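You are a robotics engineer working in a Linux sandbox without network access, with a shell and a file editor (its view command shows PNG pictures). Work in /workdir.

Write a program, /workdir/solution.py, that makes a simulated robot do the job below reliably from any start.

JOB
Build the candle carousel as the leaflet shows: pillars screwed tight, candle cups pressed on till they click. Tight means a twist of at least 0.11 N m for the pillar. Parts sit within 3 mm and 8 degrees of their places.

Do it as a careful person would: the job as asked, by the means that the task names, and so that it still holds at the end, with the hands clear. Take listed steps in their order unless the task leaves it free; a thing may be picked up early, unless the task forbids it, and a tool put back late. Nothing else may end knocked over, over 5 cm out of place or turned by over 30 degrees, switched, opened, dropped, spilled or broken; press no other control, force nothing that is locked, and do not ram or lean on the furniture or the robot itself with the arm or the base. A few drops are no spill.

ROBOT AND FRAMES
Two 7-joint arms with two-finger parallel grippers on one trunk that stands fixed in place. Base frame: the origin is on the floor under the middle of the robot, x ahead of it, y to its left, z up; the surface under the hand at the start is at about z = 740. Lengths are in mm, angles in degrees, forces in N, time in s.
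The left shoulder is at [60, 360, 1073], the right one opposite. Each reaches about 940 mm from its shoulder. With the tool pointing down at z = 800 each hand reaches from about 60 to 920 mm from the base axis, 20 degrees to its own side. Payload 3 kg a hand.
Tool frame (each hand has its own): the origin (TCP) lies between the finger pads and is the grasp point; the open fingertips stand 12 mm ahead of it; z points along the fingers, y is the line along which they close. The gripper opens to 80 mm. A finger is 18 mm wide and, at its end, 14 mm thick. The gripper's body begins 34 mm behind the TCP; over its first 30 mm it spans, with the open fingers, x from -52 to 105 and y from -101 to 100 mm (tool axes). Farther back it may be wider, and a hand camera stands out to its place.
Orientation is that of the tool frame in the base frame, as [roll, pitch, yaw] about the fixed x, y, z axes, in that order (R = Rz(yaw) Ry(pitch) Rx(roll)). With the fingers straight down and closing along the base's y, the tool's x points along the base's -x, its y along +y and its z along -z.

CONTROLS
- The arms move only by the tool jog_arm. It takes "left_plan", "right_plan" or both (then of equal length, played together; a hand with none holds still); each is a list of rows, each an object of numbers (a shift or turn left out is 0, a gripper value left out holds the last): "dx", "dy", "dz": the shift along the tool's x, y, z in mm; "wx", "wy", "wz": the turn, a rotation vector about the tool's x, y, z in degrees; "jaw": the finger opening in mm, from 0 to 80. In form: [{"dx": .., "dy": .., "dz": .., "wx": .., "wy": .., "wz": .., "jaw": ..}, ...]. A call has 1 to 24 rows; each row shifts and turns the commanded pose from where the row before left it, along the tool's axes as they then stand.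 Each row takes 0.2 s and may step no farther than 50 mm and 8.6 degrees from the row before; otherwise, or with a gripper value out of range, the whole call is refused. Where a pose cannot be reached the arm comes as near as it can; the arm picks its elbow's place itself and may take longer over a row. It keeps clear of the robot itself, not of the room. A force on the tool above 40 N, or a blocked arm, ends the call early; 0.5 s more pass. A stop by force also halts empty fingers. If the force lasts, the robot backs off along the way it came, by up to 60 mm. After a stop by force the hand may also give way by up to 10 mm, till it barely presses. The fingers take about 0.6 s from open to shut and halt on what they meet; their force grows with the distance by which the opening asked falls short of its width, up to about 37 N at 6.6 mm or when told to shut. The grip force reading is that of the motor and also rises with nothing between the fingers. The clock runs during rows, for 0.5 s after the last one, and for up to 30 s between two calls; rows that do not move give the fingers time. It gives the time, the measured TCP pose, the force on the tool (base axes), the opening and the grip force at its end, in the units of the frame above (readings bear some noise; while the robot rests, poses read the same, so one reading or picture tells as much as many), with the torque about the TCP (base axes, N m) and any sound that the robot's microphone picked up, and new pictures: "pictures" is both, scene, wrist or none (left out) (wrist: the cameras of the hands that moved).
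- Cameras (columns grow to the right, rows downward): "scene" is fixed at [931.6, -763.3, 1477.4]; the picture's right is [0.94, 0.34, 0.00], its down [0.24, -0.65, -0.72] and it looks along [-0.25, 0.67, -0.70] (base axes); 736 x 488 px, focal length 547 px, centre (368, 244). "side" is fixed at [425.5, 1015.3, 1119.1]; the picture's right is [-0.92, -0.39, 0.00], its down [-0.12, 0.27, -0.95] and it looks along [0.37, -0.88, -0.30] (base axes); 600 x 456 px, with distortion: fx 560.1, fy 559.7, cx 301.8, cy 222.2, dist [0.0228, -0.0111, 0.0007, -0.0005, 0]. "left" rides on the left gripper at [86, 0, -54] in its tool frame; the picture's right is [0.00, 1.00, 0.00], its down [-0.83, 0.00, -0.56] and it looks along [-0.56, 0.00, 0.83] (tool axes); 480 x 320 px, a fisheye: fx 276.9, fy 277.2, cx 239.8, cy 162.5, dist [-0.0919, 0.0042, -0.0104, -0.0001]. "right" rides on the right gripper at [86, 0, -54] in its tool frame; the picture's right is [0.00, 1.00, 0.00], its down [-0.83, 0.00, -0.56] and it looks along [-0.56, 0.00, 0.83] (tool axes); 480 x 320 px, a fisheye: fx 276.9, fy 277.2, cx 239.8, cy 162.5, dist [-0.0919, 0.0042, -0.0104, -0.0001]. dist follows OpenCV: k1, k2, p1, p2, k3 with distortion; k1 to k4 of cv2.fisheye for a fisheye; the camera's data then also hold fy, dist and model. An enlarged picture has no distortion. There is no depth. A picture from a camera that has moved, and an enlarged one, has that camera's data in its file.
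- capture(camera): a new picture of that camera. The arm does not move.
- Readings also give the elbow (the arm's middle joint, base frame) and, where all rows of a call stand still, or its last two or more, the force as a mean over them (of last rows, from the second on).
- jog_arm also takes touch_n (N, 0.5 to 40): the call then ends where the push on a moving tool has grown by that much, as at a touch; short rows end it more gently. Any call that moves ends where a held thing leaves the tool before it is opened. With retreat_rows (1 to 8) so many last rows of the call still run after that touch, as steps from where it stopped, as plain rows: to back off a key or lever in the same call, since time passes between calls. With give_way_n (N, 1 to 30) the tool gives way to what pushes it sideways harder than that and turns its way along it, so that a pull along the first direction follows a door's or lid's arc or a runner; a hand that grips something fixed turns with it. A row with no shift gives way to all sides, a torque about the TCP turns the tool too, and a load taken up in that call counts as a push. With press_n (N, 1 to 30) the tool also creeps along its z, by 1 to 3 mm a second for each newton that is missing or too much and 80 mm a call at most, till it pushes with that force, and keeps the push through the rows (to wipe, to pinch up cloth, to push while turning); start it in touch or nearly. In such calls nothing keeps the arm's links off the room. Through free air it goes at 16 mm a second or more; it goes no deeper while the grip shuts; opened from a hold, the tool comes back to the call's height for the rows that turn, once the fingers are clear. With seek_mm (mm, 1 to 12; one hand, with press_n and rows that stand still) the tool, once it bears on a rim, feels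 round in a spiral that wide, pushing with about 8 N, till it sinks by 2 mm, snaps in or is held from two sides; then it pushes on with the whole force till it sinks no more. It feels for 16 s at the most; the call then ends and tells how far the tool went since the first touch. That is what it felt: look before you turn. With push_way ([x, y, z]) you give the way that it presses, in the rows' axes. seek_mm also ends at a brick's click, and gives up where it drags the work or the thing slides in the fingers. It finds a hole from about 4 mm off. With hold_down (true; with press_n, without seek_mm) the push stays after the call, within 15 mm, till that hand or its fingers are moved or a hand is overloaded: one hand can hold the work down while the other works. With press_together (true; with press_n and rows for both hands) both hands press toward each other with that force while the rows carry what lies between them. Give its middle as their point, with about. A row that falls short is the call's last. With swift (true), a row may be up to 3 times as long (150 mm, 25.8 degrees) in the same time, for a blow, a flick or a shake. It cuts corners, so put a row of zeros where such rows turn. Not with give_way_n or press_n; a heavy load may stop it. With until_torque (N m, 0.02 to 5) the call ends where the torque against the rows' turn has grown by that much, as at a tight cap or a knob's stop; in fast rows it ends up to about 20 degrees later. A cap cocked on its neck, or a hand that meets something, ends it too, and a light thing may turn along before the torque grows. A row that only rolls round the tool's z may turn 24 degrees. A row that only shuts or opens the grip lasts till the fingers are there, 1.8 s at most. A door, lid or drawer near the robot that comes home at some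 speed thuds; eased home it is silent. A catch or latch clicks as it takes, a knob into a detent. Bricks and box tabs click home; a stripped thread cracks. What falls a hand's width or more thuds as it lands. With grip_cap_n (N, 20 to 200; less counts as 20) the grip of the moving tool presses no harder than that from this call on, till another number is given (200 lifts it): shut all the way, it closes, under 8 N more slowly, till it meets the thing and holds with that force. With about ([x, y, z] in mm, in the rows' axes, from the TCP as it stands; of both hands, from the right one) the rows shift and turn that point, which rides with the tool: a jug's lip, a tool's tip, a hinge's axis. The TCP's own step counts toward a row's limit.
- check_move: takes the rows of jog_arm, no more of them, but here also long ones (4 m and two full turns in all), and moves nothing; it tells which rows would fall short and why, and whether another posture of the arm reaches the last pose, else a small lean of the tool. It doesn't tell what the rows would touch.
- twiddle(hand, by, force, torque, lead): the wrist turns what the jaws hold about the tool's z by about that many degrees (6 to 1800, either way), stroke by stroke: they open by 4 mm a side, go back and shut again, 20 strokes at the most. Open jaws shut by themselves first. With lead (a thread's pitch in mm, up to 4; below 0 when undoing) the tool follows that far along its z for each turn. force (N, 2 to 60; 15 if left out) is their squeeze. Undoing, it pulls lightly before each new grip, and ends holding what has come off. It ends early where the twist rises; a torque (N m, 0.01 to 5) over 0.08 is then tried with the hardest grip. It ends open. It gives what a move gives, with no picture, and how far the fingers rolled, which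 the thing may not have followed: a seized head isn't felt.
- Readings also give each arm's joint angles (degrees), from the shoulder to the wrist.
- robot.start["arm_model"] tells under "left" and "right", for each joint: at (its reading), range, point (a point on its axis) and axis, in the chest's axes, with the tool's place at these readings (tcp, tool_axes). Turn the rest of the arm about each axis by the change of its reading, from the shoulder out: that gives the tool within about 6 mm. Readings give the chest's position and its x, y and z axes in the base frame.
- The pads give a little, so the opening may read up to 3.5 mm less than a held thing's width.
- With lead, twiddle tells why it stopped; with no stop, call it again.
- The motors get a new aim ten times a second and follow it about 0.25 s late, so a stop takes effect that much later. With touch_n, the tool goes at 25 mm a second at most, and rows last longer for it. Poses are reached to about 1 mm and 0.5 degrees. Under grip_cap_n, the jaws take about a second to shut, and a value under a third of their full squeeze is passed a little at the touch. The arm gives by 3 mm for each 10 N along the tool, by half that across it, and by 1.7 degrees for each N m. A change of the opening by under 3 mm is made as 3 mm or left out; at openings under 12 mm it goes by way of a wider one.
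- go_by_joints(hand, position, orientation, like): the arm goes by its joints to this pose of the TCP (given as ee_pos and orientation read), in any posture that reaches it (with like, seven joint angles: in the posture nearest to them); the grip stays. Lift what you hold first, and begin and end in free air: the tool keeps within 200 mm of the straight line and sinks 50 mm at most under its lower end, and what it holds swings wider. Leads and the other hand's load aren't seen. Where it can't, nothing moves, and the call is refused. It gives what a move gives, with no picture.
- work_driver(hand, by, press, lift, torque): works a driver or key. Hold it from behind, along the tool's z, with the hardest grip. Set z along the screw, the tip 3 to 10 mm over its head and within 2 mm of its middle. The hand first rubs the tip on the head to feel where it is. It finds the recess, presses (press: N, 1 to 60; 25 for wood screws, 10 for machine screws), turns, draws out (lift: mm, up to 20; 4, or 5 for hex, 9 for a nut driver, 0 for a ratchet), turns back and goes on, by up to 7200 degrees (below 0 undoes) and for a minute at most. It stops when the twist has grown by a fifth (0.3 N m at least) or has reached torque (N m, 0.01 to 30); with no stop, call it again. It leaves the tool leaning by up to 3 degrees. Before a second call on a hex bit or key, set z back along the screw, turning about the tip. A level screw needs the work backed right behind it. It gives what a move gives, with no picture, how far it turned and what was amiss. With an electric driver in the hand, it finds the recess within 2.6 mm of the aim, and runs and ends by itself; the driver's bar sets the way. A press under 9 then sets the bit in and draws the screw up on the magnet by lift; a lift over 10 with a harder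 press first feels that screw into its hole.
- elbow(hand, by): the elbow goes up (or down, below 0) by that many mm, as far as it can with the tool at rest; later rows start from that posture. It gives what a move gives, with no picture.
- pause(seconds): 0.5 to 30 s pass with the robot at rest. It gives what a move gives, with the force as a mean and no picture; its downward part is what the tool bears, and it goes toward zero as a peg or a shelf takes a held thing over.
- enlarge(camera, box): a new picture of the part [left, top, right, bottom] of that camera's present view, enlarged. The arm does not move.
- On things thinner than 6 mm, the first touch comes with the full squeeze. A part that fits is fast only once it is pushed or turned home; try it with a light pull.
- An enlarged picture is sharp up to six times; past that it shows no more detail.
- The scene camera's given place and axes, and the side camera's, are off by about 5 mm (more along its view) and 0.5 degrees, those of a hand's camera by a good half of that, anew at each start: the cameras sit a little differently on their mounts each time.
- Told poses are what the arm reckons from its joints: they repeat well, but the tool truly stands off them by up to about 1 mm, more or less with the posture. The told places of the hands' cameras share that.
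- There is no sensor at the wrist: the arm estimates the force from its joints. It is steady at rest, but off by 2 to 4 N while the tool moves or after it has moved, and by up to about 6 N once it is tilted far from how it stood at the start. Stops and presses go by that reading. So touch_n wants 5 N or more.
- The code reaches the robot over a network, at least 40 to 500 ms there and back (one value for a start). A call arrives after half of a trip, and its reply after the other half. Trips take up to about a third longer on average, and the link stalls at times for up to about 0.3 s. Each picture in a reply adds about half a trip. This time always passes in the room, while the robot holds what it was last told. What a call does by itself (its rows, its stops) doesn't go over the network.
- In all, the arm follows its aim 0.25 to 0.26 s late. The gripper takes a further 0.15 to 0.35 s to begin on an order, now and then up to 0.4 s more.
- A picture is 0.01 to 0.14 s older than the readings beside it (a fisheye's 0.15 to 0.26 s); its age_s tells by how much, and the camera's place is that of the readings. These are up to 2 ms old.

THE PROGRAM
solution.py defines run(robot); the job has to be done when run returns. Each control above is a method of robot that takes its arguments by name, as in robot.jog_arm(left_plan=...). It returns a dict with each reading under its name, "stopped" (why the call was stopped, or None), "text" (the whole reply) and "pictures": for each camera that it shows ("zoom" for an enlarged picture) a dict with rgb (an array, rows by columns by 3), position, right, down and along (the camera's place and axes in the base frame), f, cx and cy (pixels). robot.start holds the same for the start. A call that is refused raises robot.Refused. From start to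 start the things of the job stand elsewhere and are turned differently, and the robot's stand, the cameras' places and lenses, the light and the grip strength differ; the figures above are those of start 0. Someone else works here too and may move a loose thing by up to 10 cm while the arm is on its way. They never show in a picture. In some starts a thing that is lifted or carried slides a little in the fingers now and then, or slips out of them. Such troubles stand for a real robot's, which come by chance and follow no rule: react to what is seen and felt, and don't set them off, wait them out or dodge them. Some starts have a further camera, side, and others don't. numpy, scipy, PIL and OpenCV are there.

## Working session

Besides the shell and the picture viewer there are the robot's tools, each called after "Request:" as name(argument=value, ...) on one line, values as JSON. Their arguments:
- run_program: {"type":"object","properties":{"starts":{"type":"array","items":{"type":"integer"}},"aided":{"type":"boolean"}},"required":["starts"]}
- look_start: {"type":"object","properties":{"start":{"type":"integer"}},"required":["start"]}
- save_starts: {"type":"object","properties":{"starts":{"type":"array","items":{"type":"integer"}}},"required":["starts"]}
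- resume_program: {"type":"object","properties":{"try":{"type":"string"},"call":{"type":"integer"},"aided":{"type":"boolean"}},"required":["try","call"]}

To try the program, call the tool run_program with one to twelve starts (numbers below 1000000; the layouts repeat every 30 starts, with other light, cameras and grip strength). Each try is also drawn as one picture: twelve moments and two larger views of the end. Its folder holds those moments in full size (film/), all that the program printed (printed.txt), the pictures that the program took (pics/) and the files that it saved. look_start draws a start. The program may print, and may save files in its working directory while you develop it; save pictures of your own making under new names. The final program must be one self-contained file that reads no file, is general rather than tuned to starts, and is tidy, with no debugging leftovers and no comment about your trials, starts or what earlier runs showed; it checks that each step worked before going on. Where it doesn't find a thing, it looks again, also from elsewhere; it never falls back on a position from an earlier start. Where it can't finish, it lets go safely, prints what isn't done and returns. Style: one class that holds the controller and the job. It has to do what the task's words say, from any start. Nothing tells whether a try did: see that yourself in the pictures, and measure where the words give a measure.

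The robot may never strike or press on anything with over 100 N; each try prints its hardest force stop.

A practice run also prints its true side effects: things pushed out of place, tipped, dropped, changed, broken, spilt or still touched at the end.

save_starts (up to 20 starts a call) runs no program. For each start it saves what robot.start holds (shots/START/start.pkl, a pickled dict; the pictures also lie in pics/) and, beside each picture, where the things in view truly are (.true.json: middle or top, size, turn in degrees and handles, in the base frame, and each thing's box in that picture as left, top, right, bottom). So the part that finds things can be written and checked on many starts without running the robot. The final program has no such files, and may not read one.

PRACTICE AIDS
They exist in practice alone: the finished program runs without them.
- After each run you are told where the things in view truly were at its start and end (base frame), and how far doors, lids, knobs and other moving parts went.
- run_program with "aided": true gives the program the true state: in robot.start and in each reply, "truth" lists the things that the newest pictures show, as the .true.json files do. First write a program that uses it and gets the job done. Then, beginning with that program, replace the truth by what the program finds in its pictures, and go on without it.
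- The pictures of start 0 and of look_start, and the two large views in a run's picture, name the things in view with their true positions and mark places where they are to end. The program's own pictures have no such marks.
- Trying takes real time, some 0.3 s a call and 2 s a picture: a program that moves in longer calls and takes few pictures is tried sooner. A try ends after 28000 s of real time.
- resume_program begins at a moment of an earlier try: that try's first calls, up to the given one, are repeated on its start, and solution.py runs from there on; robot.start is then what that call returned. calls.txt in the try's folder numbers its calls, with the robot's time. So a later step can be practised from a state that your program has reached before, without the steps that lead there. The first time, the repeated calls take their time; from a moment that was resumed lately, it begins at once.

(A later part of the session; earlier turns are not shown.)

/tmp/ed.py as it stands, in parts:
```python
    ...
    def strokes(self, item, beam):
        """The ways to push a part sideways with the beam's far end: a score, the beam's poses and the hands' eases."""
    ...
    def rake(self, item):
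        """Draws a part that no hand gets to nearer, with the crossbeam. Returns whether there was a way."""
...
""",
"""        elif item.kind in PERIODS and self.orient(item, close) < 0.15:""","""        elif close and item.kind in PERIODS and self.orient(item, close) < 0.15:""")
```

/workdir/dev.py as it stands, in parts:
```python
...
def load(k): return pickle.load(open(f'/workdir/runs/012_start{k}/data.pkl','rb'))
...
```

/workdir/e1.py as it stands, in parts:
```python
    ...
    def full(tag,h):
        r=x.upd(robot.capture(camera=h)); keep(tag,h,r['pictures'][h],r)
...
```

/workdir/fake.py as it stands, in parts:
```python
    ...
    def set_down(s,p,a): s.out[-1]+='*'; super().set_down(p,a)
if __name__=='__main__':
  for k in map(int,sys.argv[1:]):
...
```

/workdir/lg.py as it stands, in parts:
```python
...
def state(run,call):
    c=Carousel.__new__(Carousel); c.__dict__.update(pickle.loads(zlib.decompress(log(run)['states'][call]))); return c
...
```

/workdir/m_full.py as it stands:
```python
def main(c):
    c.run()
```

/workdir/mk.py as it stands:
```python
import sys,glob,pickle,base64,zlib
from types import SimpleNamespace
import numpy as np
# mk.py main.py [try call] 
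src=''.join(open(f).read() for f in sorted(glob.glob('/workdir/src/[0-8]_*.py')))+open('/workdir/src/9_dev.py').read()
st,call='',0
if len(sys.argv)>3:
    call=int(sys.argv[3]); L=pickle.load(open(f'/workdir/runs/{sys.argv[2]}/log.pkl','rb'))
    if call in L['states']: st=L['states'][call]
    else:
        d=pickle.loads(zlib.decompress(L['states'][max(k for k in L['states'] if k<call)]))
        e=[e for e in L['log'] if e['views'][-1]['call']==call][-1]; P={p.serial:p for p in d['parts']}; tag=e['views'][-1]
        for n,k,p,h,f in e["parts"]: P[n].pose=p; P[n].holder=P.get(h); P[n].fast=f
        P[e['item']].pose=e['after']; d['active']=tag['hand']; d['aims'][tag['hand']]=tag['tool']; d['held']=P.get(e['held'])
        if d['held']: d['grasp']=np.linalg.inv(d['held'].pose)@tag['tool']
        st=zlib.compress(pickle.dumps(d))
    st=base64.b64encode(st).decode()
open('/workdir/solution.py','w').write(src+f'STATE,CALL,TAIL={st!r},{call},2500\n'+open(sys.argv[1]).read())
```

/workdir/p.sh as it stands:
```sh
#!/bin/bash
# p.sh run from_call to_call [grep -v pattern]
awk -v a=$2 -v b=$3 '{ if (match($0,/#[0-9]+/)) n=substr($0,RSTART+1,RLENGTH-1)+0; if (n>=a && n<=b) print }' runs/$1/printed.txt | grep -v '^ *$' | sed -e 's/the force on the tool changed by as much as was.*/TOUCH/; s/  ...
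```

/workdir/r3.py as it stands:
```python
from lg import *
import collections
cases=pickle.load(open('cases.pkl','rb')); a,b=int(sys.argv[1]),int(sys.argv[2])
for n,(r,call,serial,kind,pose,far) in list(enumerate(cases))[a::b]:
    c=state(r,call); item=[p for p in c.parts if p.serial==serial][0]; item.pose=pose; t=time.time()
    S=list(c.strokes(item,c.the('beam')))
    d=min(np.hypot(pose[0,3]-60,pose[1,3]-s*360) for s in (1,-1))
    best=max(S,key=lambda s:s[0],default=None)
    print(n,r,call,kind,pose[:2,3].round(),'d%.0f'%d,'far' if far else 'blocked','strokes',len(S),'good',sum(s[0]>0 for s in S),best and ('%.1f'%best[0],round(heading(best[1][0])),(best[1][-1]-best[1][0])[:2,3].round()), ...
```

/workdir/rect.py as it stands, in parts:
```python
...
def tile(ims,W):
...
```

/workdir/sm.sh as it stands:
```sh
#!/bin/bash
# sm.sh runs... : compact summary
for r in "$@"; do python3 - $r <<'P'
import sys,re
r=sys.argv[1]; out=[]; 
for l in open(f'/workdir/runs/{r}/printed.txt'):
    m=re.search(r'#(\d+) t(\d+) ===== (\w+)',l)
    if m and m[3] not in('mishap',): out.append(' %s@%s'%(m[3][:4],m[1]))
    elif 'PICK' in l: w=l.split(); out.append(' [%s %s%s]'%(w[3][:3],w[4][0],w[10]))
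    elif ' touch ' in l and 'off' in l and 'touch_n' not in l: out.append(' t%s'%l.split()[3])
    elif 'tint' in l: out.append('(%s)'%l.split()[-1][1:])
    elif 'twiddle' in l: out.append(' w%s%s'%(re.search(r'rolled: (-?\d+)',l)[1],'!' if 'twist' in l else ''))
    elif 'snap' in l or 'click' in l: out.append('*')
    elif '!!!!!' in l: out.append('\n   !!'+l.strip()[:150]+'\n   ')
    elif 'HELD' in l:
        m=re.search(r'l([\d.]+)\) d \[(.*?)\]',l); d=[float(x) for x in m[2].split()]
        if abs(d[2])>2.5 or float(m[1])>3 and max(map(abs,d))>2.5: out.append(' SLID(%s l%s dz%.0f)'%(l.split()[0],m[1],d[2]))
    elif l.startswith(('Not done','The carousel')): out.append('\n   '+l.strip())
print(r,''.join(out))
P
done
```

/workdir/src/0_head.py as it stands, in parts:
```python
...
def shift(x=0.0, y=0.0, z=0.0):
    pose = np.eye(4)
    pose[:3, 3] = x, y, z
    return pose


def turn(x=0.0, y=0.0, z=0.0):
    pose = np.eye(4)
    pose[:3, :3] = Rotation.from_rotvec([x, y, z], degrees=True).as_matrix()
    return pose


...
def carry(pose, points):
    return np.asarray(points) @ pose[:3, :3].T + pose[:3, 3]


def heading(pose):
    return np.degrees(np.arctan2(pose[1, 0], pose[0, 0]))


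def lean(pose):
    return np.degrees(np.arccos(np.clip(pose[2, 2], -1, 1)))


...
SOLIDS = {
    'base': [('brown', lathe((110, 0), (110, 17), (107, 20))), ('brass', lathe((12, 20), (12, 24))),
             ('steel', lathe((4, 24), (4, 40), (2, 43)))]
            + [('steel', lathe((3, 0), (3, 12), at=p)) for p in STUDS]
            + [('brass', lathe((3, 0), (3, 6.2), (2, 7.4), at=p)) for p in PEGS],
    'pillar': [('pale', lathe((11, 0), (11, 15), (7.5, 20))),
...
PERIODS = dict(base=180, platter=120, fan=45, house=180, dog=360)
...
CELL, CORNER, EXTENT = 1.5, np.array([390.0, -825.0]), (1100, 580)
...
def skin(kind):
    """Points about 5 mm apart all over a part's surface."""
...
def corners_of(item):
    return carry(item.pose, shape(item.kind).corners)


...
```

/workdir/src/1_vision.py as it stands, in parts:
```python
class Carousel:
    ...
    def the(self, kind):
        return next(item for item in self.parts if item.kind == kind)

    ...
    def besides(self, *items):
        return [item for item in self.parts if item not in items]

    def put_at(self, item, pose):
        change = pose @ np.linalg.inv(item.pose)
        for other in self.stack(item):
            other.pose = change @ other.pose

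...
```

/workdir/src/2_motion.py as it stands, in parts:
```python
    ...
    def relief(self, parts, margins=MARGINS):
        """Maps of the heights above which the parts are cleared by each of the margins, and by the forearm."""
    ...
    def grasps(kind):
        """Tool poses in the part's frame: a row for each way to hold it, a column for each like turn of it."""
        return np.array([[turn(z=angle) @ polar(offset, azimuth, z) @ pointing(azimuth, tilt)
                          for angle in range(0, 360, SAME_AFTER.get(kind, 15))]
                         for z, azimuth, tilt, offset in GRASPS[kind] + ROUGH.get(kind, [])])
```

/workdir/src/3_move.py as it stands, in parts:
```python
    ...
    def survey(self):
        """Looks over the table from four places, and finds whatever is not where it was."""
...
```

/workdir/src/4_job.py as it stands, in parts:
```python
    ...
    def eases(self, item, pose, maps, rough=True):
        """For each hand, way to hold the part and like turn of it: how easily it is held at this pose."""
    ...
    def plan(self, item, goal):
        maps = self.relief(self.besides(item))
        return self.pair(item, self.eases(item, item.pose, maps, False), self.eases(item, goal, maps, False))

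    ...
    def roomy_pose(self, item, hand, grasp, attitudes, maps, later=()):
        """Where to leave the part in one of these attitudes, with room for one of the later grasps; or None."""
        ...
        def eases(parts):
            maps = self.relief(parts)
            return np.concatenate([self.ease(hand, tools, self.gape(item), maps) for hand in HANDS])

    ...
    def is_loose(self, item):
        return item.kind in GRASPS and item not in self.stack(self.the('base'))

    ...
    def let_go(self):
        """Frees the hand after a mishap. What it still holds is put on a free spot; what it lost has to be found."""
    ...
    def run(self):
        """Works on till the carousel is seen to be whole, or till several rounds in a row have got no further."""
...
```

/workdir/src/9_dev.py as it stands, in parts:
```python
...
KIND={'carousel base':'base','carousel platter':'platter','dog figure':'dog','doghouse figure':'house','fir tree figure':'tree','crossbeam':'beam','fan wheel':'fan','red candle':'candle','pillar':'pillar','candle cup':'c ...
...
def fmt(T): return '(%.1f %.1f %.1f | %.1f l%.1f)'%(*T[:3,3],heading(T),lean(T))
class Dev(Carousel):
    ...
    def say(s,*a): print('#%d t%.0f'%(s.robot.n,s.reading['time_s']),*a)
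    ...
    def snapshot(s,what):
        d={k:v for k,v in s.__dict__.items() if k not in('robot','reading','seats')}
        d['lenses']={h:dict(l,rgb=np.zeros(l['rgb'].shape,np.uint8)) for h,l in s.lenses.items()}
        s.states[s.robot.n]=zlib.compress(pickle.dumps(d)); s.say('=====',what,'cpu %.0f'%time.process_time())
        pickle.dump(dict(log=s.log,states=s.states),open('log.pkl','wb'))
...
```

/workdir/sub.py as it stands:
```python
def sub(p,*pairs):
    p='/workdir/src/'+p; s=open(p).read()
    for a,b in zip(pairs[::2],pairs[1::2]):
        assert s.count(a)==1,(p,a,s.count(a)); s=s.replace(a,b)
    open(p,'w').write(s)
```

```bash
cd /workdir; cp src_bak5/*.py src/; python3 - <<'P'
s=open('/tmp/ed.py').read()
a=s.index('"""        elif item.kind in PERIODS')
s=s[:a].rstrip().rstrip(',')+")\nsub('3_move.py',"+s[a:]
open('/tmp/ed.py','w').write(s)
P
python3 /tmp/ed.py && { (timeout 560 python3 r3.py 0 4 > /tmp/r3a.txt 2>&1 &) ; timeout 560 python3 r3.py 1 4 > /tmp/r3b.txt 2>&1; cat /tmp/r3a.txt /tmp/r3b.txt; }
```

```text
0 027_start180 185 house [ 926. -366.] d866 blocked strokes 0 good 0 None 8s
4 022_start152 379 cup [ 983. -184.] d940 far strokes 1 good 0 ('0.0', 50, array([ 46., -39.])) 22s
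8 022_start152 379 cup [ 993. -271.] d937 far strokes 27 good 4 ('14.1', -20, array([ -48., -132.])) 54s
12 027_start185 133 tree [ 945. -235.] d893 blocked strokes 0 good 0 None 12s
16 027_start185 423 cup [ 858. -267.] d803 blocked strokes 0 good 0 None 4s
20 027_start186 133 tree [ 968. -540.] d925 far strokes 24 good 2 ('6.8', 30, array([-30.,  52.])) 74s
24 027_start186 215 dog [ 869. -328.] d810 blocked strokes 0 good 0 None 7s
28 022_start158 217 dog [ 942. -195.] d897 blocked strokes 0 good 0 None 10s
32 022_start158 355 cup [901. -96.] d882 blocked strokes 0 good 0 None 5s
36 022_start158 355 cup [ 852. -217.] d805 blocked strokes 0 good 0 None 1s
40 027_start191 155 tree [1003. -189.] d958 far strokes 0 good 0 None 54s
44 027_start191 155 tree [ 861. -164.] d825 blocked strokes 0 good 0 None 4s
48 023_start163 145 tree [ 968. -335.] d909 far strokes 6 good 2 ('20.0', -30, array([-50., -87.])) 34s
52 023_start163 478 fan [1000.  413.] d942 far strokes 35 good 7 ('22.4', 40, array([-90., 107.])) 95s
56 027_start195 633 fan [1020.  338.] d961 far strokes 22 good 1 ('8.7', 30, array([-70., 121.])) 78s
60 027_start195 633 fan [1025.  332.] d965 far strokes 21 good 1 ('4.8', 30, array([-70., 121.])) 75s
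1 027_start180 185 house [ 901. -339.] d841 blocked strokes 0 good 0 None 1s
5 022_start152 379 cup [ 946. -166.] d907 far strokes 1 good 0 ('0.0', 60, array([ 52., -30.])) 37s
9 030_start214 394 cup [ 954. -394.] d894 blocked strokes 0 good 0 None 20s
13 027_start185 133 tree [ 848. -227.] d800 blocked strokes 0 good 0 None 2s
17 027_start185 423 cup [ 960. -200.] d914 far strokes 0 good 0 None 18s
21 027_start186 133 tree [ 963. -520.] d917 far strokes 2 good 1 ('14.1', 30, array([-30.,  52.])) 43s
25 027_start186 215 dog [ 959. -282.] d902 far strokes 0 good 0 None 24s
29 022_start158 217 dog [ 901. -199.] d856 blocked strokes 0 good 0 None 7s
33 022_start158 355 cup [874. -86.] d859 blocked strokes 0 good 0 None 5s
37 022_start158 355 cup [ 955. -195.] d910 far strokes 0 good 0 None 16s
41 027_start191 155 tree [ 966. -149.] d931 far strokes 0 good 0 None 20s
45 027_start191 155 tree [ 877. -211.] d831 blocked strokes 0 good 0 None 4s
49 023_start163 145 tree [ 973. -297.] d915 far strokes 7 good 1 ('10.0', -20, array([-34., -94.])) 41s
53 023_start163 478 fan [981. 441.] d925 far strokes 43 good 12 ('25.5', -30, array([ -70., -121.])) 94s
57 027_start195 633 fan [995. 389.] d936 far strokes 38 good 10 ('24.5', 40, array([-90., 107.])) 99s
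61 023_start168 272 dog [ 854. -266.] d799 blocked strokes 0 good 0 None 7s
65 027_start199 139 tree [ 962. -469.] d908 far strokes 38 good 16 ('22.7', -30, array([ -70., -121.])) 85s
69 027_start199 255 dog [922.  69.] d910 far strokes 0 good 0 None 14s
73 027_start200 186 tree [ 863. -181.] d823 blocked strokes 0 good 0 None 5s
```

```bash
cd /workdir; cat > r4.py <<'P'
from lg import *
cases=pickle.load(open('cases.pkl','rb')); ims=[]; hard=[]
def topview(c,item,extra=(),title=''):
    s=.4; im=np.full((240,316,3),255,np.uint8); P=lambda p:np.c_[(200-p[:,1])*s,(1120-p[:,0])*s].round().astype(np.int32)
    if item.pose[1,3]>100: P=lambda p:np.c_[(690-p[:,1])*s,(1120-p[:,0])*s].round().astype(np.int32)
    cells=np.argwhere(c.inland>1)*2*CELL+CORNER; cv2.fillConvexPoly(im,cv2.convexHull(P(cells)),(215,240,215))
    for p in [*sorted(c.parts,key=lambda p:p.holder is not None),*extra]:
        for _,k in SOLIDS[p.kind]:
            col=(255,0,0) if p is item else (0,0,255) if p in extra else (90,90,90) if not c.is_loose(p) else (200,130,0)
            cv2.polylines(im,[cv2.convexHull(P(carry(p.pose,k)))],True,col,1)
    cv2.putText(im,title,(2,12),0,.42,(0,0,0),1); return im
if __name__=='__main__':
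  for n,(r,call,serial,kind,pose,far) in enumerate(cases):
    c=state(r,call); item=[p for p in c.parts if p.serial==serial][0]; item.pose=pose
    if not far and c.eases(item,pose,c.relief([p for p in c.besides(item) if not c.is_loose(p)])).any(): continue
    hard.append(n); d=min(np.hypot(pose[0,3]-60,pose[1,3]-s*360) for s in (1,-1))
    if kind!='fan': ims.append(topview(c,item,title='%d %s d%.0f %s'%(n,kind,d,'far' if far else 'blk')))
  print(len(cases),len(hard),hard); pickle.dump(hard,open('hard.pkl','wb'))
  cv2.imwrite('/tmp/m.png',tile(ims[::2][:25],1600)[...,::-1])
P
time python3 r4.py
```

```text
100 65 [0, 1, 2, 3, 4, 5, 7, 8, 10, 11, 17, 18, 19, 20, 21, 22, 25, 26, 27, 31, 37, 40, 41, 42, 46, 47, 48, 49, 50, 51, 52, 53, 54, 55, 56, 57, 58, 59, 60, 62, 63, 64, 65, 66, 67, 68, 69, 70, 71, 72, 75, 77, 78, 79, 85, 86, 87, 88, 91, 92, 93, 96, 97, 98, 99]
real	0m27.430s
user	0m23.690s
sys	0m0.577s
```

View /tmp/m.png

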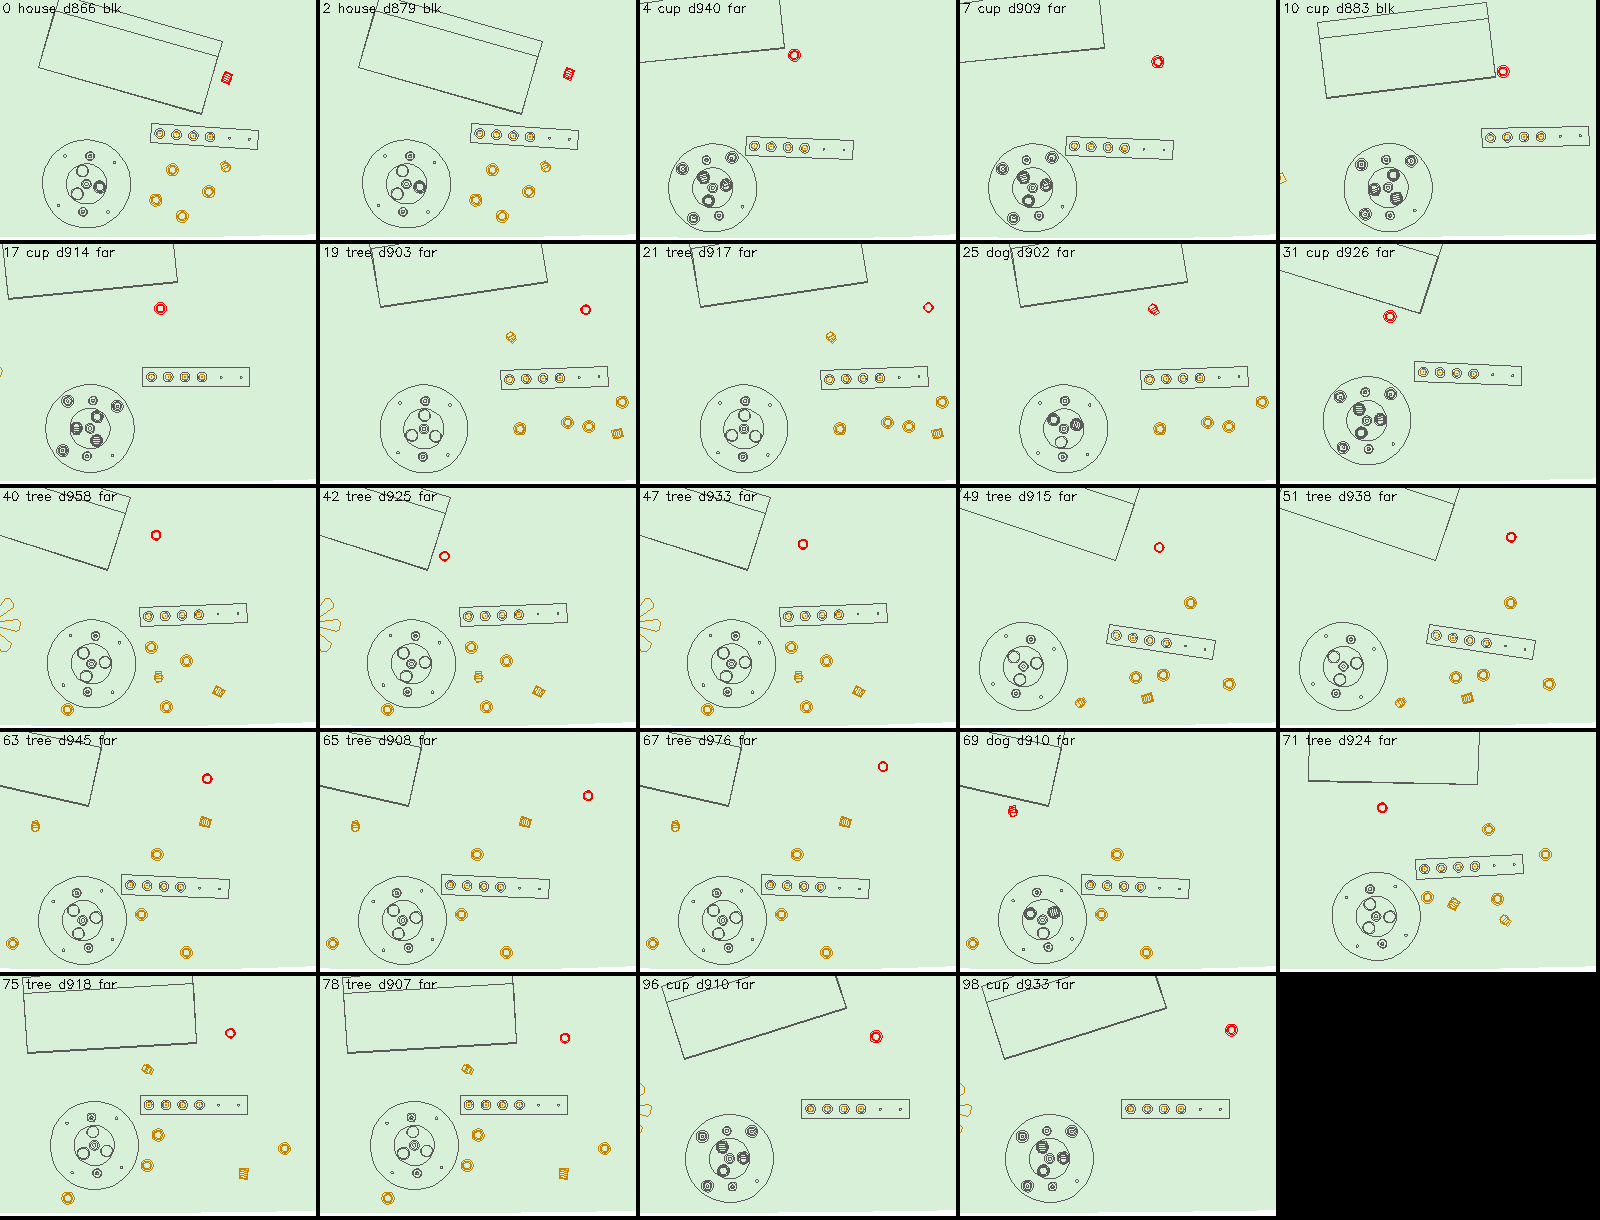

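```bash
cd /workdir; python3 - <<'P'
s=open('src/4_job.py').read()
a=s.index('    def strokes(self'); b=s.index('    def rake(self')
s=s[:a]+'''    def strokes(self, item, beam):
        """The ways to push a part with the side of the beam's far end: a score, the beam's way and the hands' eases."""
        maps, spot = self.relief(self.besides(item, beam)), shift(*corners_of(item).mean(0)[:2], self.table)
        height = 27 if item.kind == 'fan' else 2.5
        for angle, side, slope in product(range(-90, 91, 10), (-1, 1), (0, 25)):
            start = spot @ turn(z=angle)
            points = carry(np.linalg.inv(start) @ item.pose, skin(item.kind))
            gap = (side * points[points[:, 2] > height, 1]).max() + 18
            behind = shift(25 - 0.7 * slope, side * gap, height) @ turn(y=slope) @ shift(-85)
            body, eases = np.r_[points, carry(behind, skin('beam'))], 5 * (self.grasps('beam')[..., 0, 3] < -60)
            for way in range(0, 161, 20):
                end = start @ shift(y=-side * way)
                eases = np.minimum(eases, self.eases(beam, end @ behind, maps))
                if not eases.any() or not self.has_room(body, [end], maps[1])[0]:
                    break
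                before, after = (np.hypot(pose[0, 3] - 60, abs(pose[1, 3]) - 360) for pose in (start, end))
                if way > 20 and after < before + 10:
                    holds = self.eases(item, shift(*end[:3, 3]) @ turn(z=heading(item.pose)), maps)
                    worth = np.count_nonzero(holds) ** 0.5 + (before - after - 8) / 100
                    yield eases.max() * worth, np.array([start, end]) @ behind, eases

'''+s[b:]
s=s.replace("""                self.glide(plan.hand, path[[0, -1, -2]] @ plan.turn @ self.grasp, 5, touch_n=9)
                self.put_at(item, shift(*(path[-1] - path[0])[:3, 3]) @ item.pose)
""","""                self.glide(plan.hand, [*path, 0.1 * path[0] + 0.9 * path[1]] @ plan.turn @ self.grasp, 5, touch_n=9)
                self.put_at(item, shift(*(path[1] - path[0])[:3, 3]) @ item.pose)
""")
open('src/4_job.py','w').write(s)
P
cat > r5.py <<'P'
from lg import *
cases=pickle.load(open('cases.pkl','rb')); hard=pickle.load(open('hard.pkl','rb')); a,b=int(sys.argv[1]),int(sys.argv[2])
def stub(c,out):
    def pick(item,plan,*a):
        t=item.pose@plan.grasp; c.held=item; c.grasp=plan.grasp; c.active=plan.hand; item.holder=None; out.append('[%s %s t%.0f]'%(item.kind,plan.hand[0],np.degrees(np.arcsin(t[2,0]))))
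    def sd(pose,az): c.put_at(c.held,pose); out.append('>%s'%pose[:2,3].round()); c.held=None
    def lg():
        pose=c.roomy_pose(c.held,c.active,c.grasp,[np.eye(4)],c.relief(c.besides(c.held)))
        if pose is None: out.append('NOROOM'); c.held=None
        else: sd(pose,0)
    def glide(h,poses,*a,**k): B=poses[0]@np.linalg.inv(c.grasp); out.append('STROKE az%.0f sl%.0f %s'%(heading(B),lean(B),(poses[1]-poses[0])[:2,3].round()))
    c.pick=pick; c.set_down=sd; c.let_go=lg; c.glide=glide; c.close_view=lambda *a:None; c.orient=lambda *a:1; c.travel=lambda *a:None; c.measure_held=lambda *a:None; c.glance=lambda *a:None
if __name__=='__main__':
  for n in hard[a::b]:
    r,call,serial,kind,pose,far=cases[n]
    c=state(r,call); item=[p for p in c.parts if p.serial==serial][0]; item.pose=pose; t=time.time(); out=[]; stub(c,out)
    d=min(np.hypot(pose[0,3]-60,pose[1,3]-s*360) for s in (1,-1)); ok=False
    for k in range(4):
        if not c.rake(item): break
        if c.eases(item,item.pose,c.relief([p for p in c.besides(item) if not c.is_loose(p)])).any(): ok=True; break
    print(n,kind,pose[:2,3].round(),'d%.0f'%d,'OK' if ok else 'FAIL',' '.join(out),'%.0fs'%(time.time()-t),flush=True)
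P
(timeout 3000 python3 r5.py 0 2 > /tmp/r5a.txt 2>&1 &) ; (timeout 3000 python3 r5.py 1 2 > /tmp/r5b.txt 2>&1 &); sleep 570; cat /tmp/r5a.txt /tmp/r5b.txt | cut -c1-260
```

```text
0 house [ 926. -366.] d866 FAIL [beam l t0] >[597. 219.] [beam r t20] STROKE az50 sl0 [-31.  26.] >[ 621. -444.] 25s
2 house [ 936. -421.] d879 OK [beam l t0] >[597. 219.] [beam r t33] STROKE az-30 sl25 [ -80. -139.] >[ 621. -444.] 28s
4 cup [ 983. -184.] d940 OK [beam l t0] >[573. 237.] [beam r t43] STROKE az-140 sl0 [-26.  31.] >[ 615. -243.] [beam r t43] STROKE az160 sl25 [ -55. -150.] >[ 615. -243.] 57s
7 cup [ 967. -294.] d909 OK [beam l t0] >[573. 237.] [beam r t20] STROKE az150 sl0 [ -80. -139.] >[ 615. -243.] 56s
10 cup [ 943. -357.] d883 FAIL  9s
17 cup [ 960. -200.] d914 OK [beam l t0] >[600. 216.] [beam r t33] STROKE az170 sl25 [ -24. -138.] >[ 618. -294.] 25s
19 tree [ 957. -463.] d903 OK [beam r t43] STROKE az-40 sl25 [-103. -123.] >[612. 204.] 31s
21 tree [ 963. -520.] d917 OK [beam r t43] STROKE az-40 sl25 [-103. -123.] >[612. 204.] 29s
25 dog [ 959. -282.] d902 OK [beam r t43] STROKE az-20 sl25 [-27. -75.] >[612. 204.] 23s
27 dog [ 975. -252.] d921 OK [beam l t0] >[591. 222.] [beam r t43] STROKE az-20 sl25 [ -48. -132.] >[ 618. -294.] 30s
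37 cup [ 955. -195.] d910 FAIL  11s
41 tree [ 966. -149.] d931 OK [beam l t0] >[603. 210.] [beam r t33] STROKE az-0 sl25 [   0. -160.] >[ 684. -438.] [beam r t33] STROKE az-30 sl25 [-30. -52.] >[ 684. -438.] 41s
46 tree [ 979. -219.] d929 OK [beam l t0] >[603. 210.] [beam r t43] STROKE az-20 sl25 [-34. -94.] >[ 684. -438.] 29s
48 tree [ 968. -335.] d909 OK [beam l t0] >[573. 237.] [beam r t33] STROKE az150 sl25 [ -80. -139.] >[ 666. -582.] 39s
50 tree [ 966. -408.] d907 OK [beam l t0] >[573. 237.] [beam r t43] STROKE az140 sl25 [-103. -123.] >[ 666. -582.] 39s
52 fan [1000.  413.] d942 OK [beam l t-0] >[681. 369.] [beam l t33] STROKE az40 sl0 [-103.  123.] >[681. 369.] 51s
1 house [ 901. -339.] d841 FAIL  10s
3 cup [ 980. -240.] d928 OK [beam l t0] >[573. 237.] [beam r t43] STROKE az160 sl25 [ -55. -150.] >[ 615. -243.] 51s
5 cup [ 946. -166.] d907 OK [beam l t0] >[573. 237.] [beam r t33] STROKE az160 sl25 [ -55. -150.] >[ 615. -243.] 30s
8 cup [ 993. -271.] d937 OK [beam l t0] >[573. 237.] [beam r t20] STROKE az160 sl0 [ -55. -150.] >[ 615. -243.] 46s
11 cup [ 980. -433.] d923 OK [beam l t0] >[618. 195.] [beam r t43] STROKE az150 sl25 [ -80. -139.] >[ 621. -336.] 31s
18 tree [ 962. -471.] d909 OK [beam r t43] STROKE az-40 sl25 [-103. -123.] >[612. 204.] 30s
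20 tree [ 968. -540.] d925 OK [beam r t43] STROKE az-40 sl25 [-103. -123.] >[612. 204.] 41s
22 dog [ 976. -253.] d922 OK [beam r t43] STROKE az-20 sl25 [ -48. -132.] >[612. 204.] 25s
26 fan [978. 311.] d919 OK [beam l t33] STROKE az-140 sl0 [-103.  123.] >[693. 213.] 56s
31 cup [940. -74.] d926 FAIL  9s
40 tree [1003. -189.] d958 OK [beam l t0] >[603. 210.] [beam r t43] STROKE az-10 sl25 [ -28. -158.] >[ 684. -438.] [beam r t43] STROKE az-30 sl25 [ -80. -139.] >[ 684. -438.] 53s
42 tree [ 951. -110.] d925 FAIL  9s
47 tree [ 980. -206.] d933 OK [beam l t0] >[603. 210.] [beam r t43] STROKE az-20 sl25 [-34. -94.] >[ 684. -438.] 26s
49 tree [ 973. -297.] d915 OK [beam l t0] >[573. 237.] [beam r t43] STROKE az150 sl25 [ -80. -139.] >[ 666. -582.] 34s
51 tree [ 998. -377.] d938 OK [beam l t0] >[573. 237.] [beam r t43] STROKE az150 sl25 [ -80. -139.] >[ 666. -582.] 38s
53 fan [981. 441.] d925 OK [beam l t20] STROKE az-140 sl0 [-103.  123.] >[654. 306.] 56s
```

```bash
cd /workdir; python3 - <<'P'
from sub import sub
sub('4_job.py',"""                    yield eases.max() * worth, np.array([start, end]) @ behind, eases
""","""                    yield eases.max() * worth, np.array([start, end, end @ shift(y=side * 8)]) @ behind, eases
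""","""[*path, 0.1 * path[0] + 0.9 * path[1]] @ plan.turn""","""path @ plan.turn""")
P
sleep 420; cat /tmp/r5a.txt /tmp/r5b.txt | awk '{print $1,$2,$3,$4,$5,$6,$7,$8}' | tail -n +17 | grep -v OK; cat /tmp/r5a.txt /tmp/r5b.txt | grep -c OK;  cat /tmp/r5a.txt /tmp/r5b.txt | wc -l; pkill -f r5.py; python3 mk.py m_full.py 030_start212 388
```

```text
1 house [ 901. -339.] d841 FAIL 10s
31 cup [940. -74.] d926 FAIL 9s 
42 tree [ 951. -110.] d925 FAIL 9s
79 dog [924. -96.] d904 FAIL 9s 
49
55
```

Request:
resume_program(try="030_start212", call=388, aided=true)

```text
start 212: the program ran to its end; ended at 1577 s after 244 calls; force stops 0; side effects: none; picture: runs/031_start212/film.png
truly, at the start (base frame, mm): carousel base middle [760.0, 82.0, 761.0], turned 179.0 degrees; carousel platter middle [628.0, 297.0, 825.0], turned -57.0 degrees; dog figure middle [820.0, -154.0, 763.0], turned -148.0 degrees; doghouse figure middle [633.0, -151.0, 762.0], turned 141.0 degrees; fir tree figure middle [606.0, -273.0, 766.0], turned -24.0 degrees; crossbeam middle [658.0, 494.0, 746.0], turned -53.0 degrees; fan wheel middle [845.0, 345.0, 765.0], turned -169.0 degrees; red candle middle [758.0, -84.0, 786.0], turned -92.0 degrees; red candle middle [756.0, -126.0, 786.0], turned -92.0 degrees; red candle middle [754.0, -168.0, 786.0], turned -92.0 degrees; red candle middle [753.0, -210.0, 786.0], turned -92.0 degrees; pillar middle [751.0, -258.0, 819.0], turned -2.0 degrees; pillar middle [749.0, -308.0, 819.0], turned -2.0 degrees; candle cup middle [671.0, -207.0, 754.0], turned 168.0 degrees; candle cup middle [649.0, -398.0, 754.0], turned 14.0 degrees; candle cup middle [672.0, -309.0, 754.0], turned -112.0 degrees
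truly, at the end (base frame, mm): carousel base middle [654.0, 33.0, 761.0], turned -176.0 degrees; carousel platter middle [654.0, 33.0, 849.0], turned 2.0 degrees; dog figure middle [657.0, 0.0, 793.0], turned 3.0 degrees; doghouse figure middle [683.0, 52.0, 792.0], turned 180.0 degrees; fir tree figure middle [624.0, 50.0, 796.0], turned -22.0 degrees; crossbeam middle [655.0, 32.0, 891.0], turned 4.0 degrees; fan wheel middle [654.0, 33.0, 943.0], turned 166.0 degrees; red candle middle [597.0, -33.0, 810.0], turned -102.0 degrees; red candle middle [711.0, 99.0, 810.0], turned -73.0 degrees; red candle middle [721.0, -24.0, 810.0], turned -26.0 degrees; red candle middle [587.0, 90.0, 810.0], turned 154.0 degrees; pillar middle [724.0, 38.0, 832.0], turned 15.0 degrees; pillar middle [584.0, 28.0, 832.0], turned 34.0 degrees; candle cup middle [711.0, 99.0, 774.0], turned 68.0 degrees; candle cup middle [720.0, -24.0, 774.0], turned 61.0 degrees; candle cup middle [587.0, 90.0, 774.0], turned 119.0 degrees
```

```bash
cd /workdir; ./sm.sh 031_start212; W=170 ./p.sh 031_start212 400 470 'fit \(leaflet\|rack\|fan\|base\)' | head -90
```

```text
031_start212  work@388 cup@398 [bea l0] t-0.0 [bea r43] t-0.6
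   !!#438 t1128 !!!!! the cup had to be raked nearer
    work@440 cup@461 [cup r-30] SLID(#468 l6.0 dz-10) t2.1* cand@484 [can r0] t-0.2 cand@504 [can r0] t-0.4 cand@524 [can r0] t13.3 cand@543 [can r0] t-0.4 beam@564 [bea r0] t0.6 fan@591 [fan l0] t-0.8 work@616
   The carousel is built. end@632
#404 t1032 fit beam W q0.73 (657.4 493.6 740.0 | 126.6 l0.0) d [-1.7 0.1 0. ] err -0.6 -0.4 0.0 yaw -0.4
#405 t1037 glide calls 1 err [0.9 0.9 1. ] [-20.2, 43.2, 10.4, 106.5, -13.4, 31.5, -54.8]
#408 t1040 fit beam held W q0.61 (657.5 494.0 769.7 | 126.7 l0.0) d [ 0.1 0.8 -0.1] err -0.5 0.0 -0.3 yaw -0.3
#408 t1040 fit beam held W q0.70 (657.7 493.7 769.3 | 126.7 l0.5) d [ 0.2 -0.3 -0.4] err -0.3 -0.3 -0.7 yaw -0.3
#408 t1040 fit beam held W q0.70 (657.7 493.7 769.3 | 126.8 l0.6) d [ 0. 0. -0.] err -0.3 -0.2 -0.7 yaw -0.2
#408 t1040 HELD beam (657.5 494.0 769.7 | 126.7 l0.0) d [ 0.1 0.8 -0.1] err -0.5 0.0 -0.3 yaw -0.3
#408 t1040 opening 21.2 34.7 joints [-20.9, 39.4, 11.3, 107.9, -12.6, 33.9, -55.3]
#410 t1046 fit beam held W q0.61 (573.9 238.8 765.9 | 180.0 l0.2) d [0.3 0.6 0.1] err -0.1 -0.2 -0.1 yaw -0.0
#410 t1046 fit beam held W q0.70 (574.2 238.8 765.6 | 180.0 l0.4) d [ 0.3 0. -0.3] err 0.2 -0.2 -0.4 yaw -0.0
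#410 t1046 fit beam held W q0.72 (574.2 238.8 765.6 | 180.0 l0.4) d [ 0. -0. -0.] err 0.2 -0.2 -0.4 yaw -0.0
#410 t1046 HELD beam (573.9 238.8 765.9 | 180.0 l0.2) d [0.3 0.6 0.1] err -0.1 -0.2 -0.1 yaw -0.0
#412 t1053 touch -0.0 off [0.9 1.8] [ 0.1 -0.9] az -180
#412 t1053 release beam (573.1 236.1 740.0 | -179.6 l0.0)
#414 t1056 PICK beam right score 6.6 az 0 tilt 43 (573.1 236.1 740.0 | -179.6 l0.0)
#419 t1073 glide calls 2 err [1.8 0.4 0.5] [47.4, 50.0, 13.2, 88.6, -79.1, 44.0, -64.4]
#420 t1073 fit beam W q0.79 (573.6 238.5 740.0 | -179.5 l0.0) d [0.5 2.4 0. ] err -0.4 2.5 0.0 yaw -0.5
#424 t1080 fit beam held W q0.61 (574.0 240.4 769.7 | -179.9 l0.0) d [ 0.5 1.5 -0.4] err 0.0 2.4 -0.3 yaw 0.1
#424 t1080 fit beam held W q0.64 (574.0 240.4 770.0 | -179.9 l0.6) d [-0. 0. 0.3] err -0.1 2.4 0.0 yaw 0.1
#424 t1080 fit beam held W q0.64 (574.0 240.4 770.0 | -179.9 l0.6) d [-0. -0. 0.] err -0.1 2.4 0.0 yaw 0.1
#424 t1080 HELD beam (574.0 240.4 769.7 | -179.9 l0.0) d [ 0.5 1.5 -0.4] err 0.0 2.4 -0.3 yaw 0.1
#424 t1080 opening 21.6 34.8 joints [48.4, 53.2, 12.2, 86.4, -80.0, 43.4, -62.9]
#427 t1090 fit beam held W q0.57 (911.5 -148.5 818.5 | 159.6 l25.0) d [-0.2 0.1 -0.2] err 0.9 1.6 -0.1 yaw -0.4
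#427 t1090 fit beam held W q0.59 (911.5 -148.5 818.7 | 159.6 l24.5) d [ 0. -0. 0.3] err 0.9 1.6 0.2 yaw -0.4
#427 t1090 fit beam held W q0.59 (911.5 -148.5 818.7 | 159.6 l24.7) d [ 0. -0. -0.1] err 0.9 1.6 0.1 yaw -0.4
#427 t1090 HELD beam (911.5 -148.5 818.5 | 159.6 l25.0) d [-0.2 0.1 -0.2] err 0.9 1.6 -0.1 yaw -0.4
#430 t1102 fit beam held W q0.65 (859.5 -290.9 778.2 | 159.6 l25.0) d [ 0. -0.4 0.2] err 0.8 1.2 -0.4 yaw -0.4
#430 t1102 fit beam held W q0.66 (859.5 -291.0 778.3 | 159.6 l24.8) d [ 0. -0. 0.1] err 0.9 1.2 -0.3 yaw -0.4
#430 t1102 fit beam held W q0.65 (859.5 -291.0 778.3 | 159.6 l24.9) d [ 0. -0. -0.] err 0.9 1.2 -0.3 yaw -0.4
#430 t1102 HELD beam (859.5 -290.9 778.2 | 159.6 l25.0) d [ 0. -0.4 0.2] err 0.8 1.2 -0.4 yaw -0.4
#434 t1118 fit beam held W q0.61 (703.9 -424.7 765.3 | -74.8 l0.3) d [0.3 1.2 0.1] err -1.1 -0.7 -0.7 yaw 0.2
#434 t1118 fit beam held W q0.62 (703.9 -424.7 765.3 | -74.8 l0.3) d [-0. 0. -0.1] err -1.1 -0.7 -0.7 yaw 0.2
#434 t1118 fit beam held W q0.62 (703.9 -424.7 765.3 | -74.8 l0.4) d [ 0. 0. -0.] err -1.1 -0.7 -0.7 yaw 0.2
#434 t1118 HELD beam (703.9 -424.7 765.3 | -74.8 l0.3) d [0.3 1.2 0.1] err -1.1 -0.7 -0.7 yaw 0.2
#436 t1125 touch -0.6 off [-1.1 1.3] [ 1.6 -0.4] az 104
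#436 t1125 release beam (706.6 -426.4 740.0 | -75.0 l0.0)
#438 t1128 !!!!! the cup had to be raked nearer
#438 t1128 ===== mishap cpu 65
Looking again, because the cup had to be raked nearer.
#440 t1131 ===== work cpu 66
#452 t1165 fit beam W q0.52 (708.7 -424.3 740.0 | -75.4 l0.0) d [2.1 2.1 0. ] err 0.7 1.7 0.0 yaw -0.4
#452 t1165 fit beam W q0.52 (708.7 -424.2 740.0 | 104.7 l0.0) d [ 0.7 -4.2 0. ] err 0.7 1.8 0.0 yaw -0.3
#452 t1165 FOUND beam (708.7 -424.3 740.0 | -75.4 l0.0) seen 0.85 err 0.7 1.7 0.0 yaw -0.4
#452 t1165 fit cup W q0.27 (914.6 -347.1 740.0 | -0.3 l0.0) d [3.4 5.4 0. ] 
#452 t1165 fit cup W q0.29 (914.9 -345.9 740.0 | -0.1 l0.0) d [-0.1 2.1 0. ] 
#452 t1165 fit cup W q0.23 (904.8 -347.6 757.5 | -165.7 l105.0) d [ 2.8 -6.1 0. ] 
#452 t1165 fit cup W q0.29 (913.1 -345.5 768.0 | -179.9 l180.0) d [-1.9 2.5 0. ] 
#452 t1165 FOUND cup (914.6 -347.1 740.0 | -0.3 l0.0) seen 0.91 
#457 t1193 fit cup W q0.54 (914.1 -348.3 740.0 | -0.4 l0.0) d [-0.6 -1.1 0. ] 
#457 t1193 fit cup W q0.55 (914.1 -348.3 740.0 | 0.0 l0.0) d [ 2.1 -0.3 0. ] 
#457 t1193 fit cup W q0.25 (903.1 -346.1 757.5 | 164.9 l105.0) d [ 1.2 -1.6 0. ] 
#457 t1193 fit cup W q0.31 (913.5 -348.1 768.0 | 179.9 l180.0) d [-1.5 -0.1 0. ] 
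#457 t1193 FOUND cup (914.1 -348.3 740.0 | -0.4 l0.0) seen 0.72 
#460 t1201 fit cup W q0.36 (915.1 -347.9 740.0 | -0.3 l0.0) d [1. 0.3 0. ] 
#460 t1201 fit cup W q0.37 (915.0 -347.9 740.0 | -0.1 l0.0) d [0. 0.1 0. ] 
#460 t1201 fit cup W q0.23 (903.4 -346.5 757.5 | 163.6 l105.0) d [1.9 1.5 0. ] 
#460 t1201 fit cup W q0.25 (913.9 -348.0 768.0 | 179.9 l180.0) d [-1.1 -0. 0. ] 
#460 t1201 FOUND cup (915.1 -347.9 740.0 | -0.3 l0.0) seen 0.79 
#461 t1201 ===== cup cpu 91
#461 t1201 PICK cup right score 16.3 az 165 tilt -30 (915.1 -347.9 740.0 | -0.3 l0.0)
#464 t1213 fit cup W q0.56 (914.7 -348.4 740.0 | -0.3 l0.0) d [-0.3 -0.5 0. ] 
#468 t1221 fit cup held Z q0.12 (914.6 -349.4 770.8 | -0.3 l0.1) d [-0.2 -1.2 1.1] 
#468 t1221 fit cup held Z q0.31 (914.1 -348.7 759.7 | -0.2 l4.7) d [ -0.5 0.7 -11.1] 
#468 t1221 fit cup held Z q0.29 (911.0 -348.7 760.1 | -0.2 l6.0) d [-3.1 0. 0.5] 
#468 t1221 HELD cup (911.0 -348.7 760.1 | -0.2 l6.0) d [-3.7 -0.5 -9.6] 
#468 t1221 opening 20.4 35.5 joints [14.0, 72.0, -20.8, 57.7, 15.9, 24.8, 14.9]
```

View /workdir/runs/031_start212/film.png

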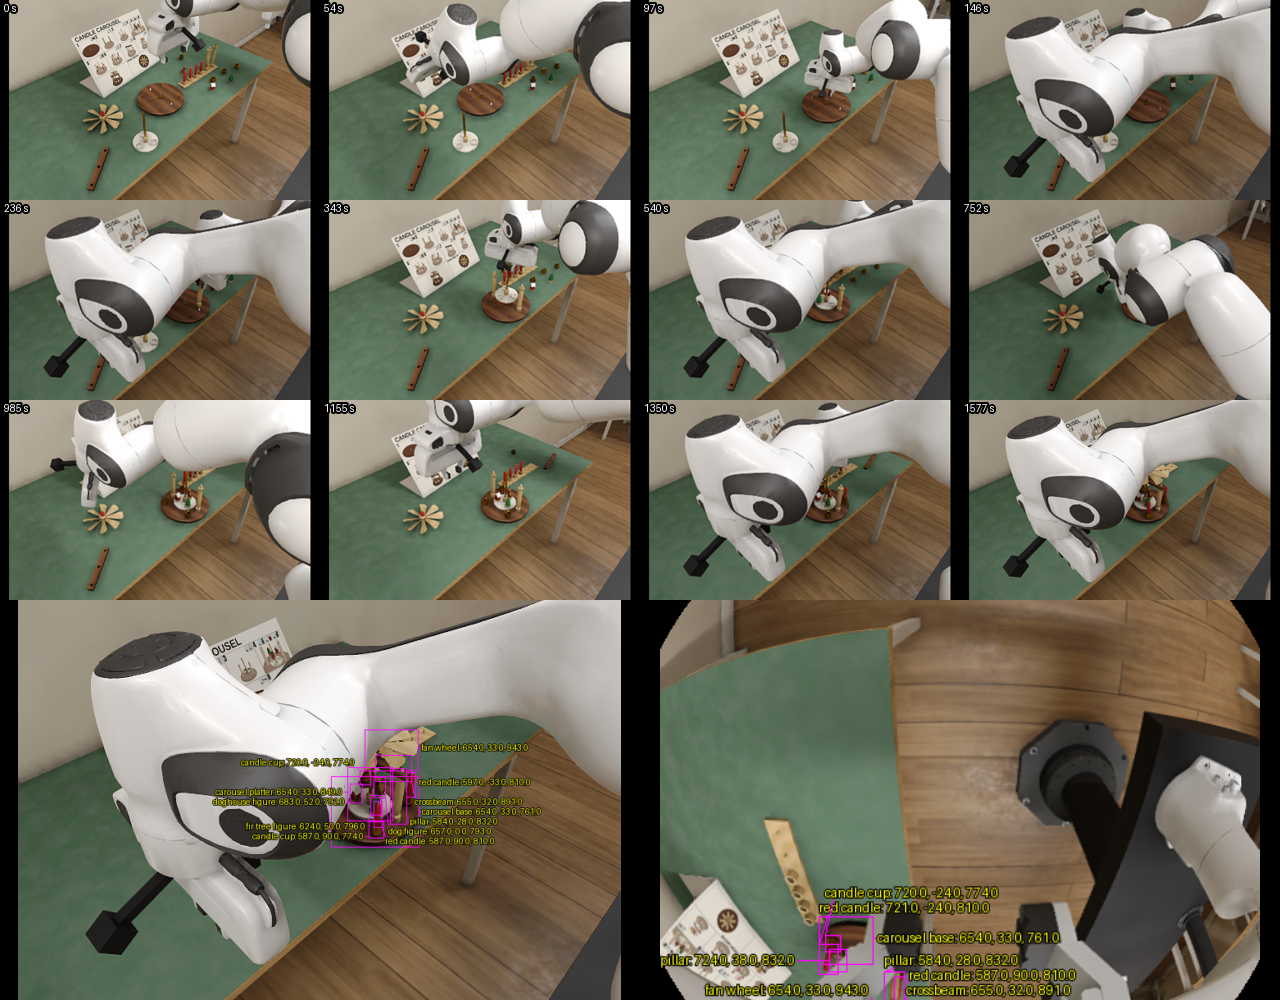

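```bash
cd /workdir; ./sm.sh 027_start186 027_start208 | cut -c1-700; cat > m_rake.py <<'P'
def main(c):
    kinds=['tree','dog','house'] if c.is_loose(c.the('tree')) else ['fan']
    for kind in kinds:
        c.snapshot('rake'+kind); item=c.the(kind)
        try: c.say('RAKED',kind,c.rake(item),fmt(item.pose))
        except RuntimeError as e: c.say('!!!!!',e); c.let_go()
        c.snapshot('work')
        try: c.survey()
        except RuntimeError as e: c.say('!!!!!',e)
        c.say('TRUE',[(t['name'][-9:],t['centre'],t['tilt']) for t in c.robot.truth if KIND.get(t['name'])==kind])
    c.run()
P
python3 mk.py m_rake.py 027_start186 133
```

```text
027_start186  work@0 gath@21 base@21 [bas r0] t0.1 pill@36 [pil r0] t2.6 w87! w0! pill@75 [pil r0] t2.7 w86! w0! plat@113 [pla r0] t0.5 tree@133 [pla r0] [tre r-30](0.72) t4.0(0.23) hous@167 [pla l-0] [hou r-36](0.84) t0.8(0.25) dog@215 [pla l-0] [dog r20] t-2.2 [dog r-30](0.81) t0.8(0.25) cup@277 [cup r-10] t1.2* cup@299 [cup r-10] t1.2* cup@323 [cup r-10] t1.3* cup@348 [cup r-10] t0.8* cand@371 [can r0] t-0.2 cand@392 [can r0] t-0.7 cand@414 [can r-10] t12.4 cand@435 [can r0] t-0.9 beam@457 [bea l0] SLID(#472 l5.3 dz-4) t-0.9 fan@485 [fan l-20] SLID(#495 l1.9 dz-12) t-2.8 work@506
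   The carousel is built. end@520
027_start208  work@0 gath@21 [cup r0] t-0.3 base@37 [bas r-10] t0.3 pill@51 [pil r0] t1.9 w86! w0! pill@90 [pil r0] t2.2 w86! w1! plat@128 [pla l0] t0.9 tree@150 [pla l0] [tre r-30](0.66) t0.2(0.20) hous@185 [pla r-0] [hou l-36](0.98) t0.2(0.38) dog@234 [pla l-0] [dog r0] t-1.5 [dog r-30](0.78) t0.7(0.19) cup@298 [cup l-30] t7.9 t2.1* cup@335 [cup r-10] t0.8* cup@363 [cup r-10] t0.7* cup@386 [cup r-10] t0.8* cand@409 [can r0] t-1.5 cand@429 [can r0] t-0.9 cand@450 [can r0] t13.5 t-1.2 cand@479 [can r0] t-1.1 beam@499 [pla l-0] [bea l0] t0.8 fan@545 [fan l-20]
   !!#550 t1220 !!!!! the fan is not where it was
    work@552 fan@565 [fan l0] t-0.6 work@590
   The carousel is built. end@603
```

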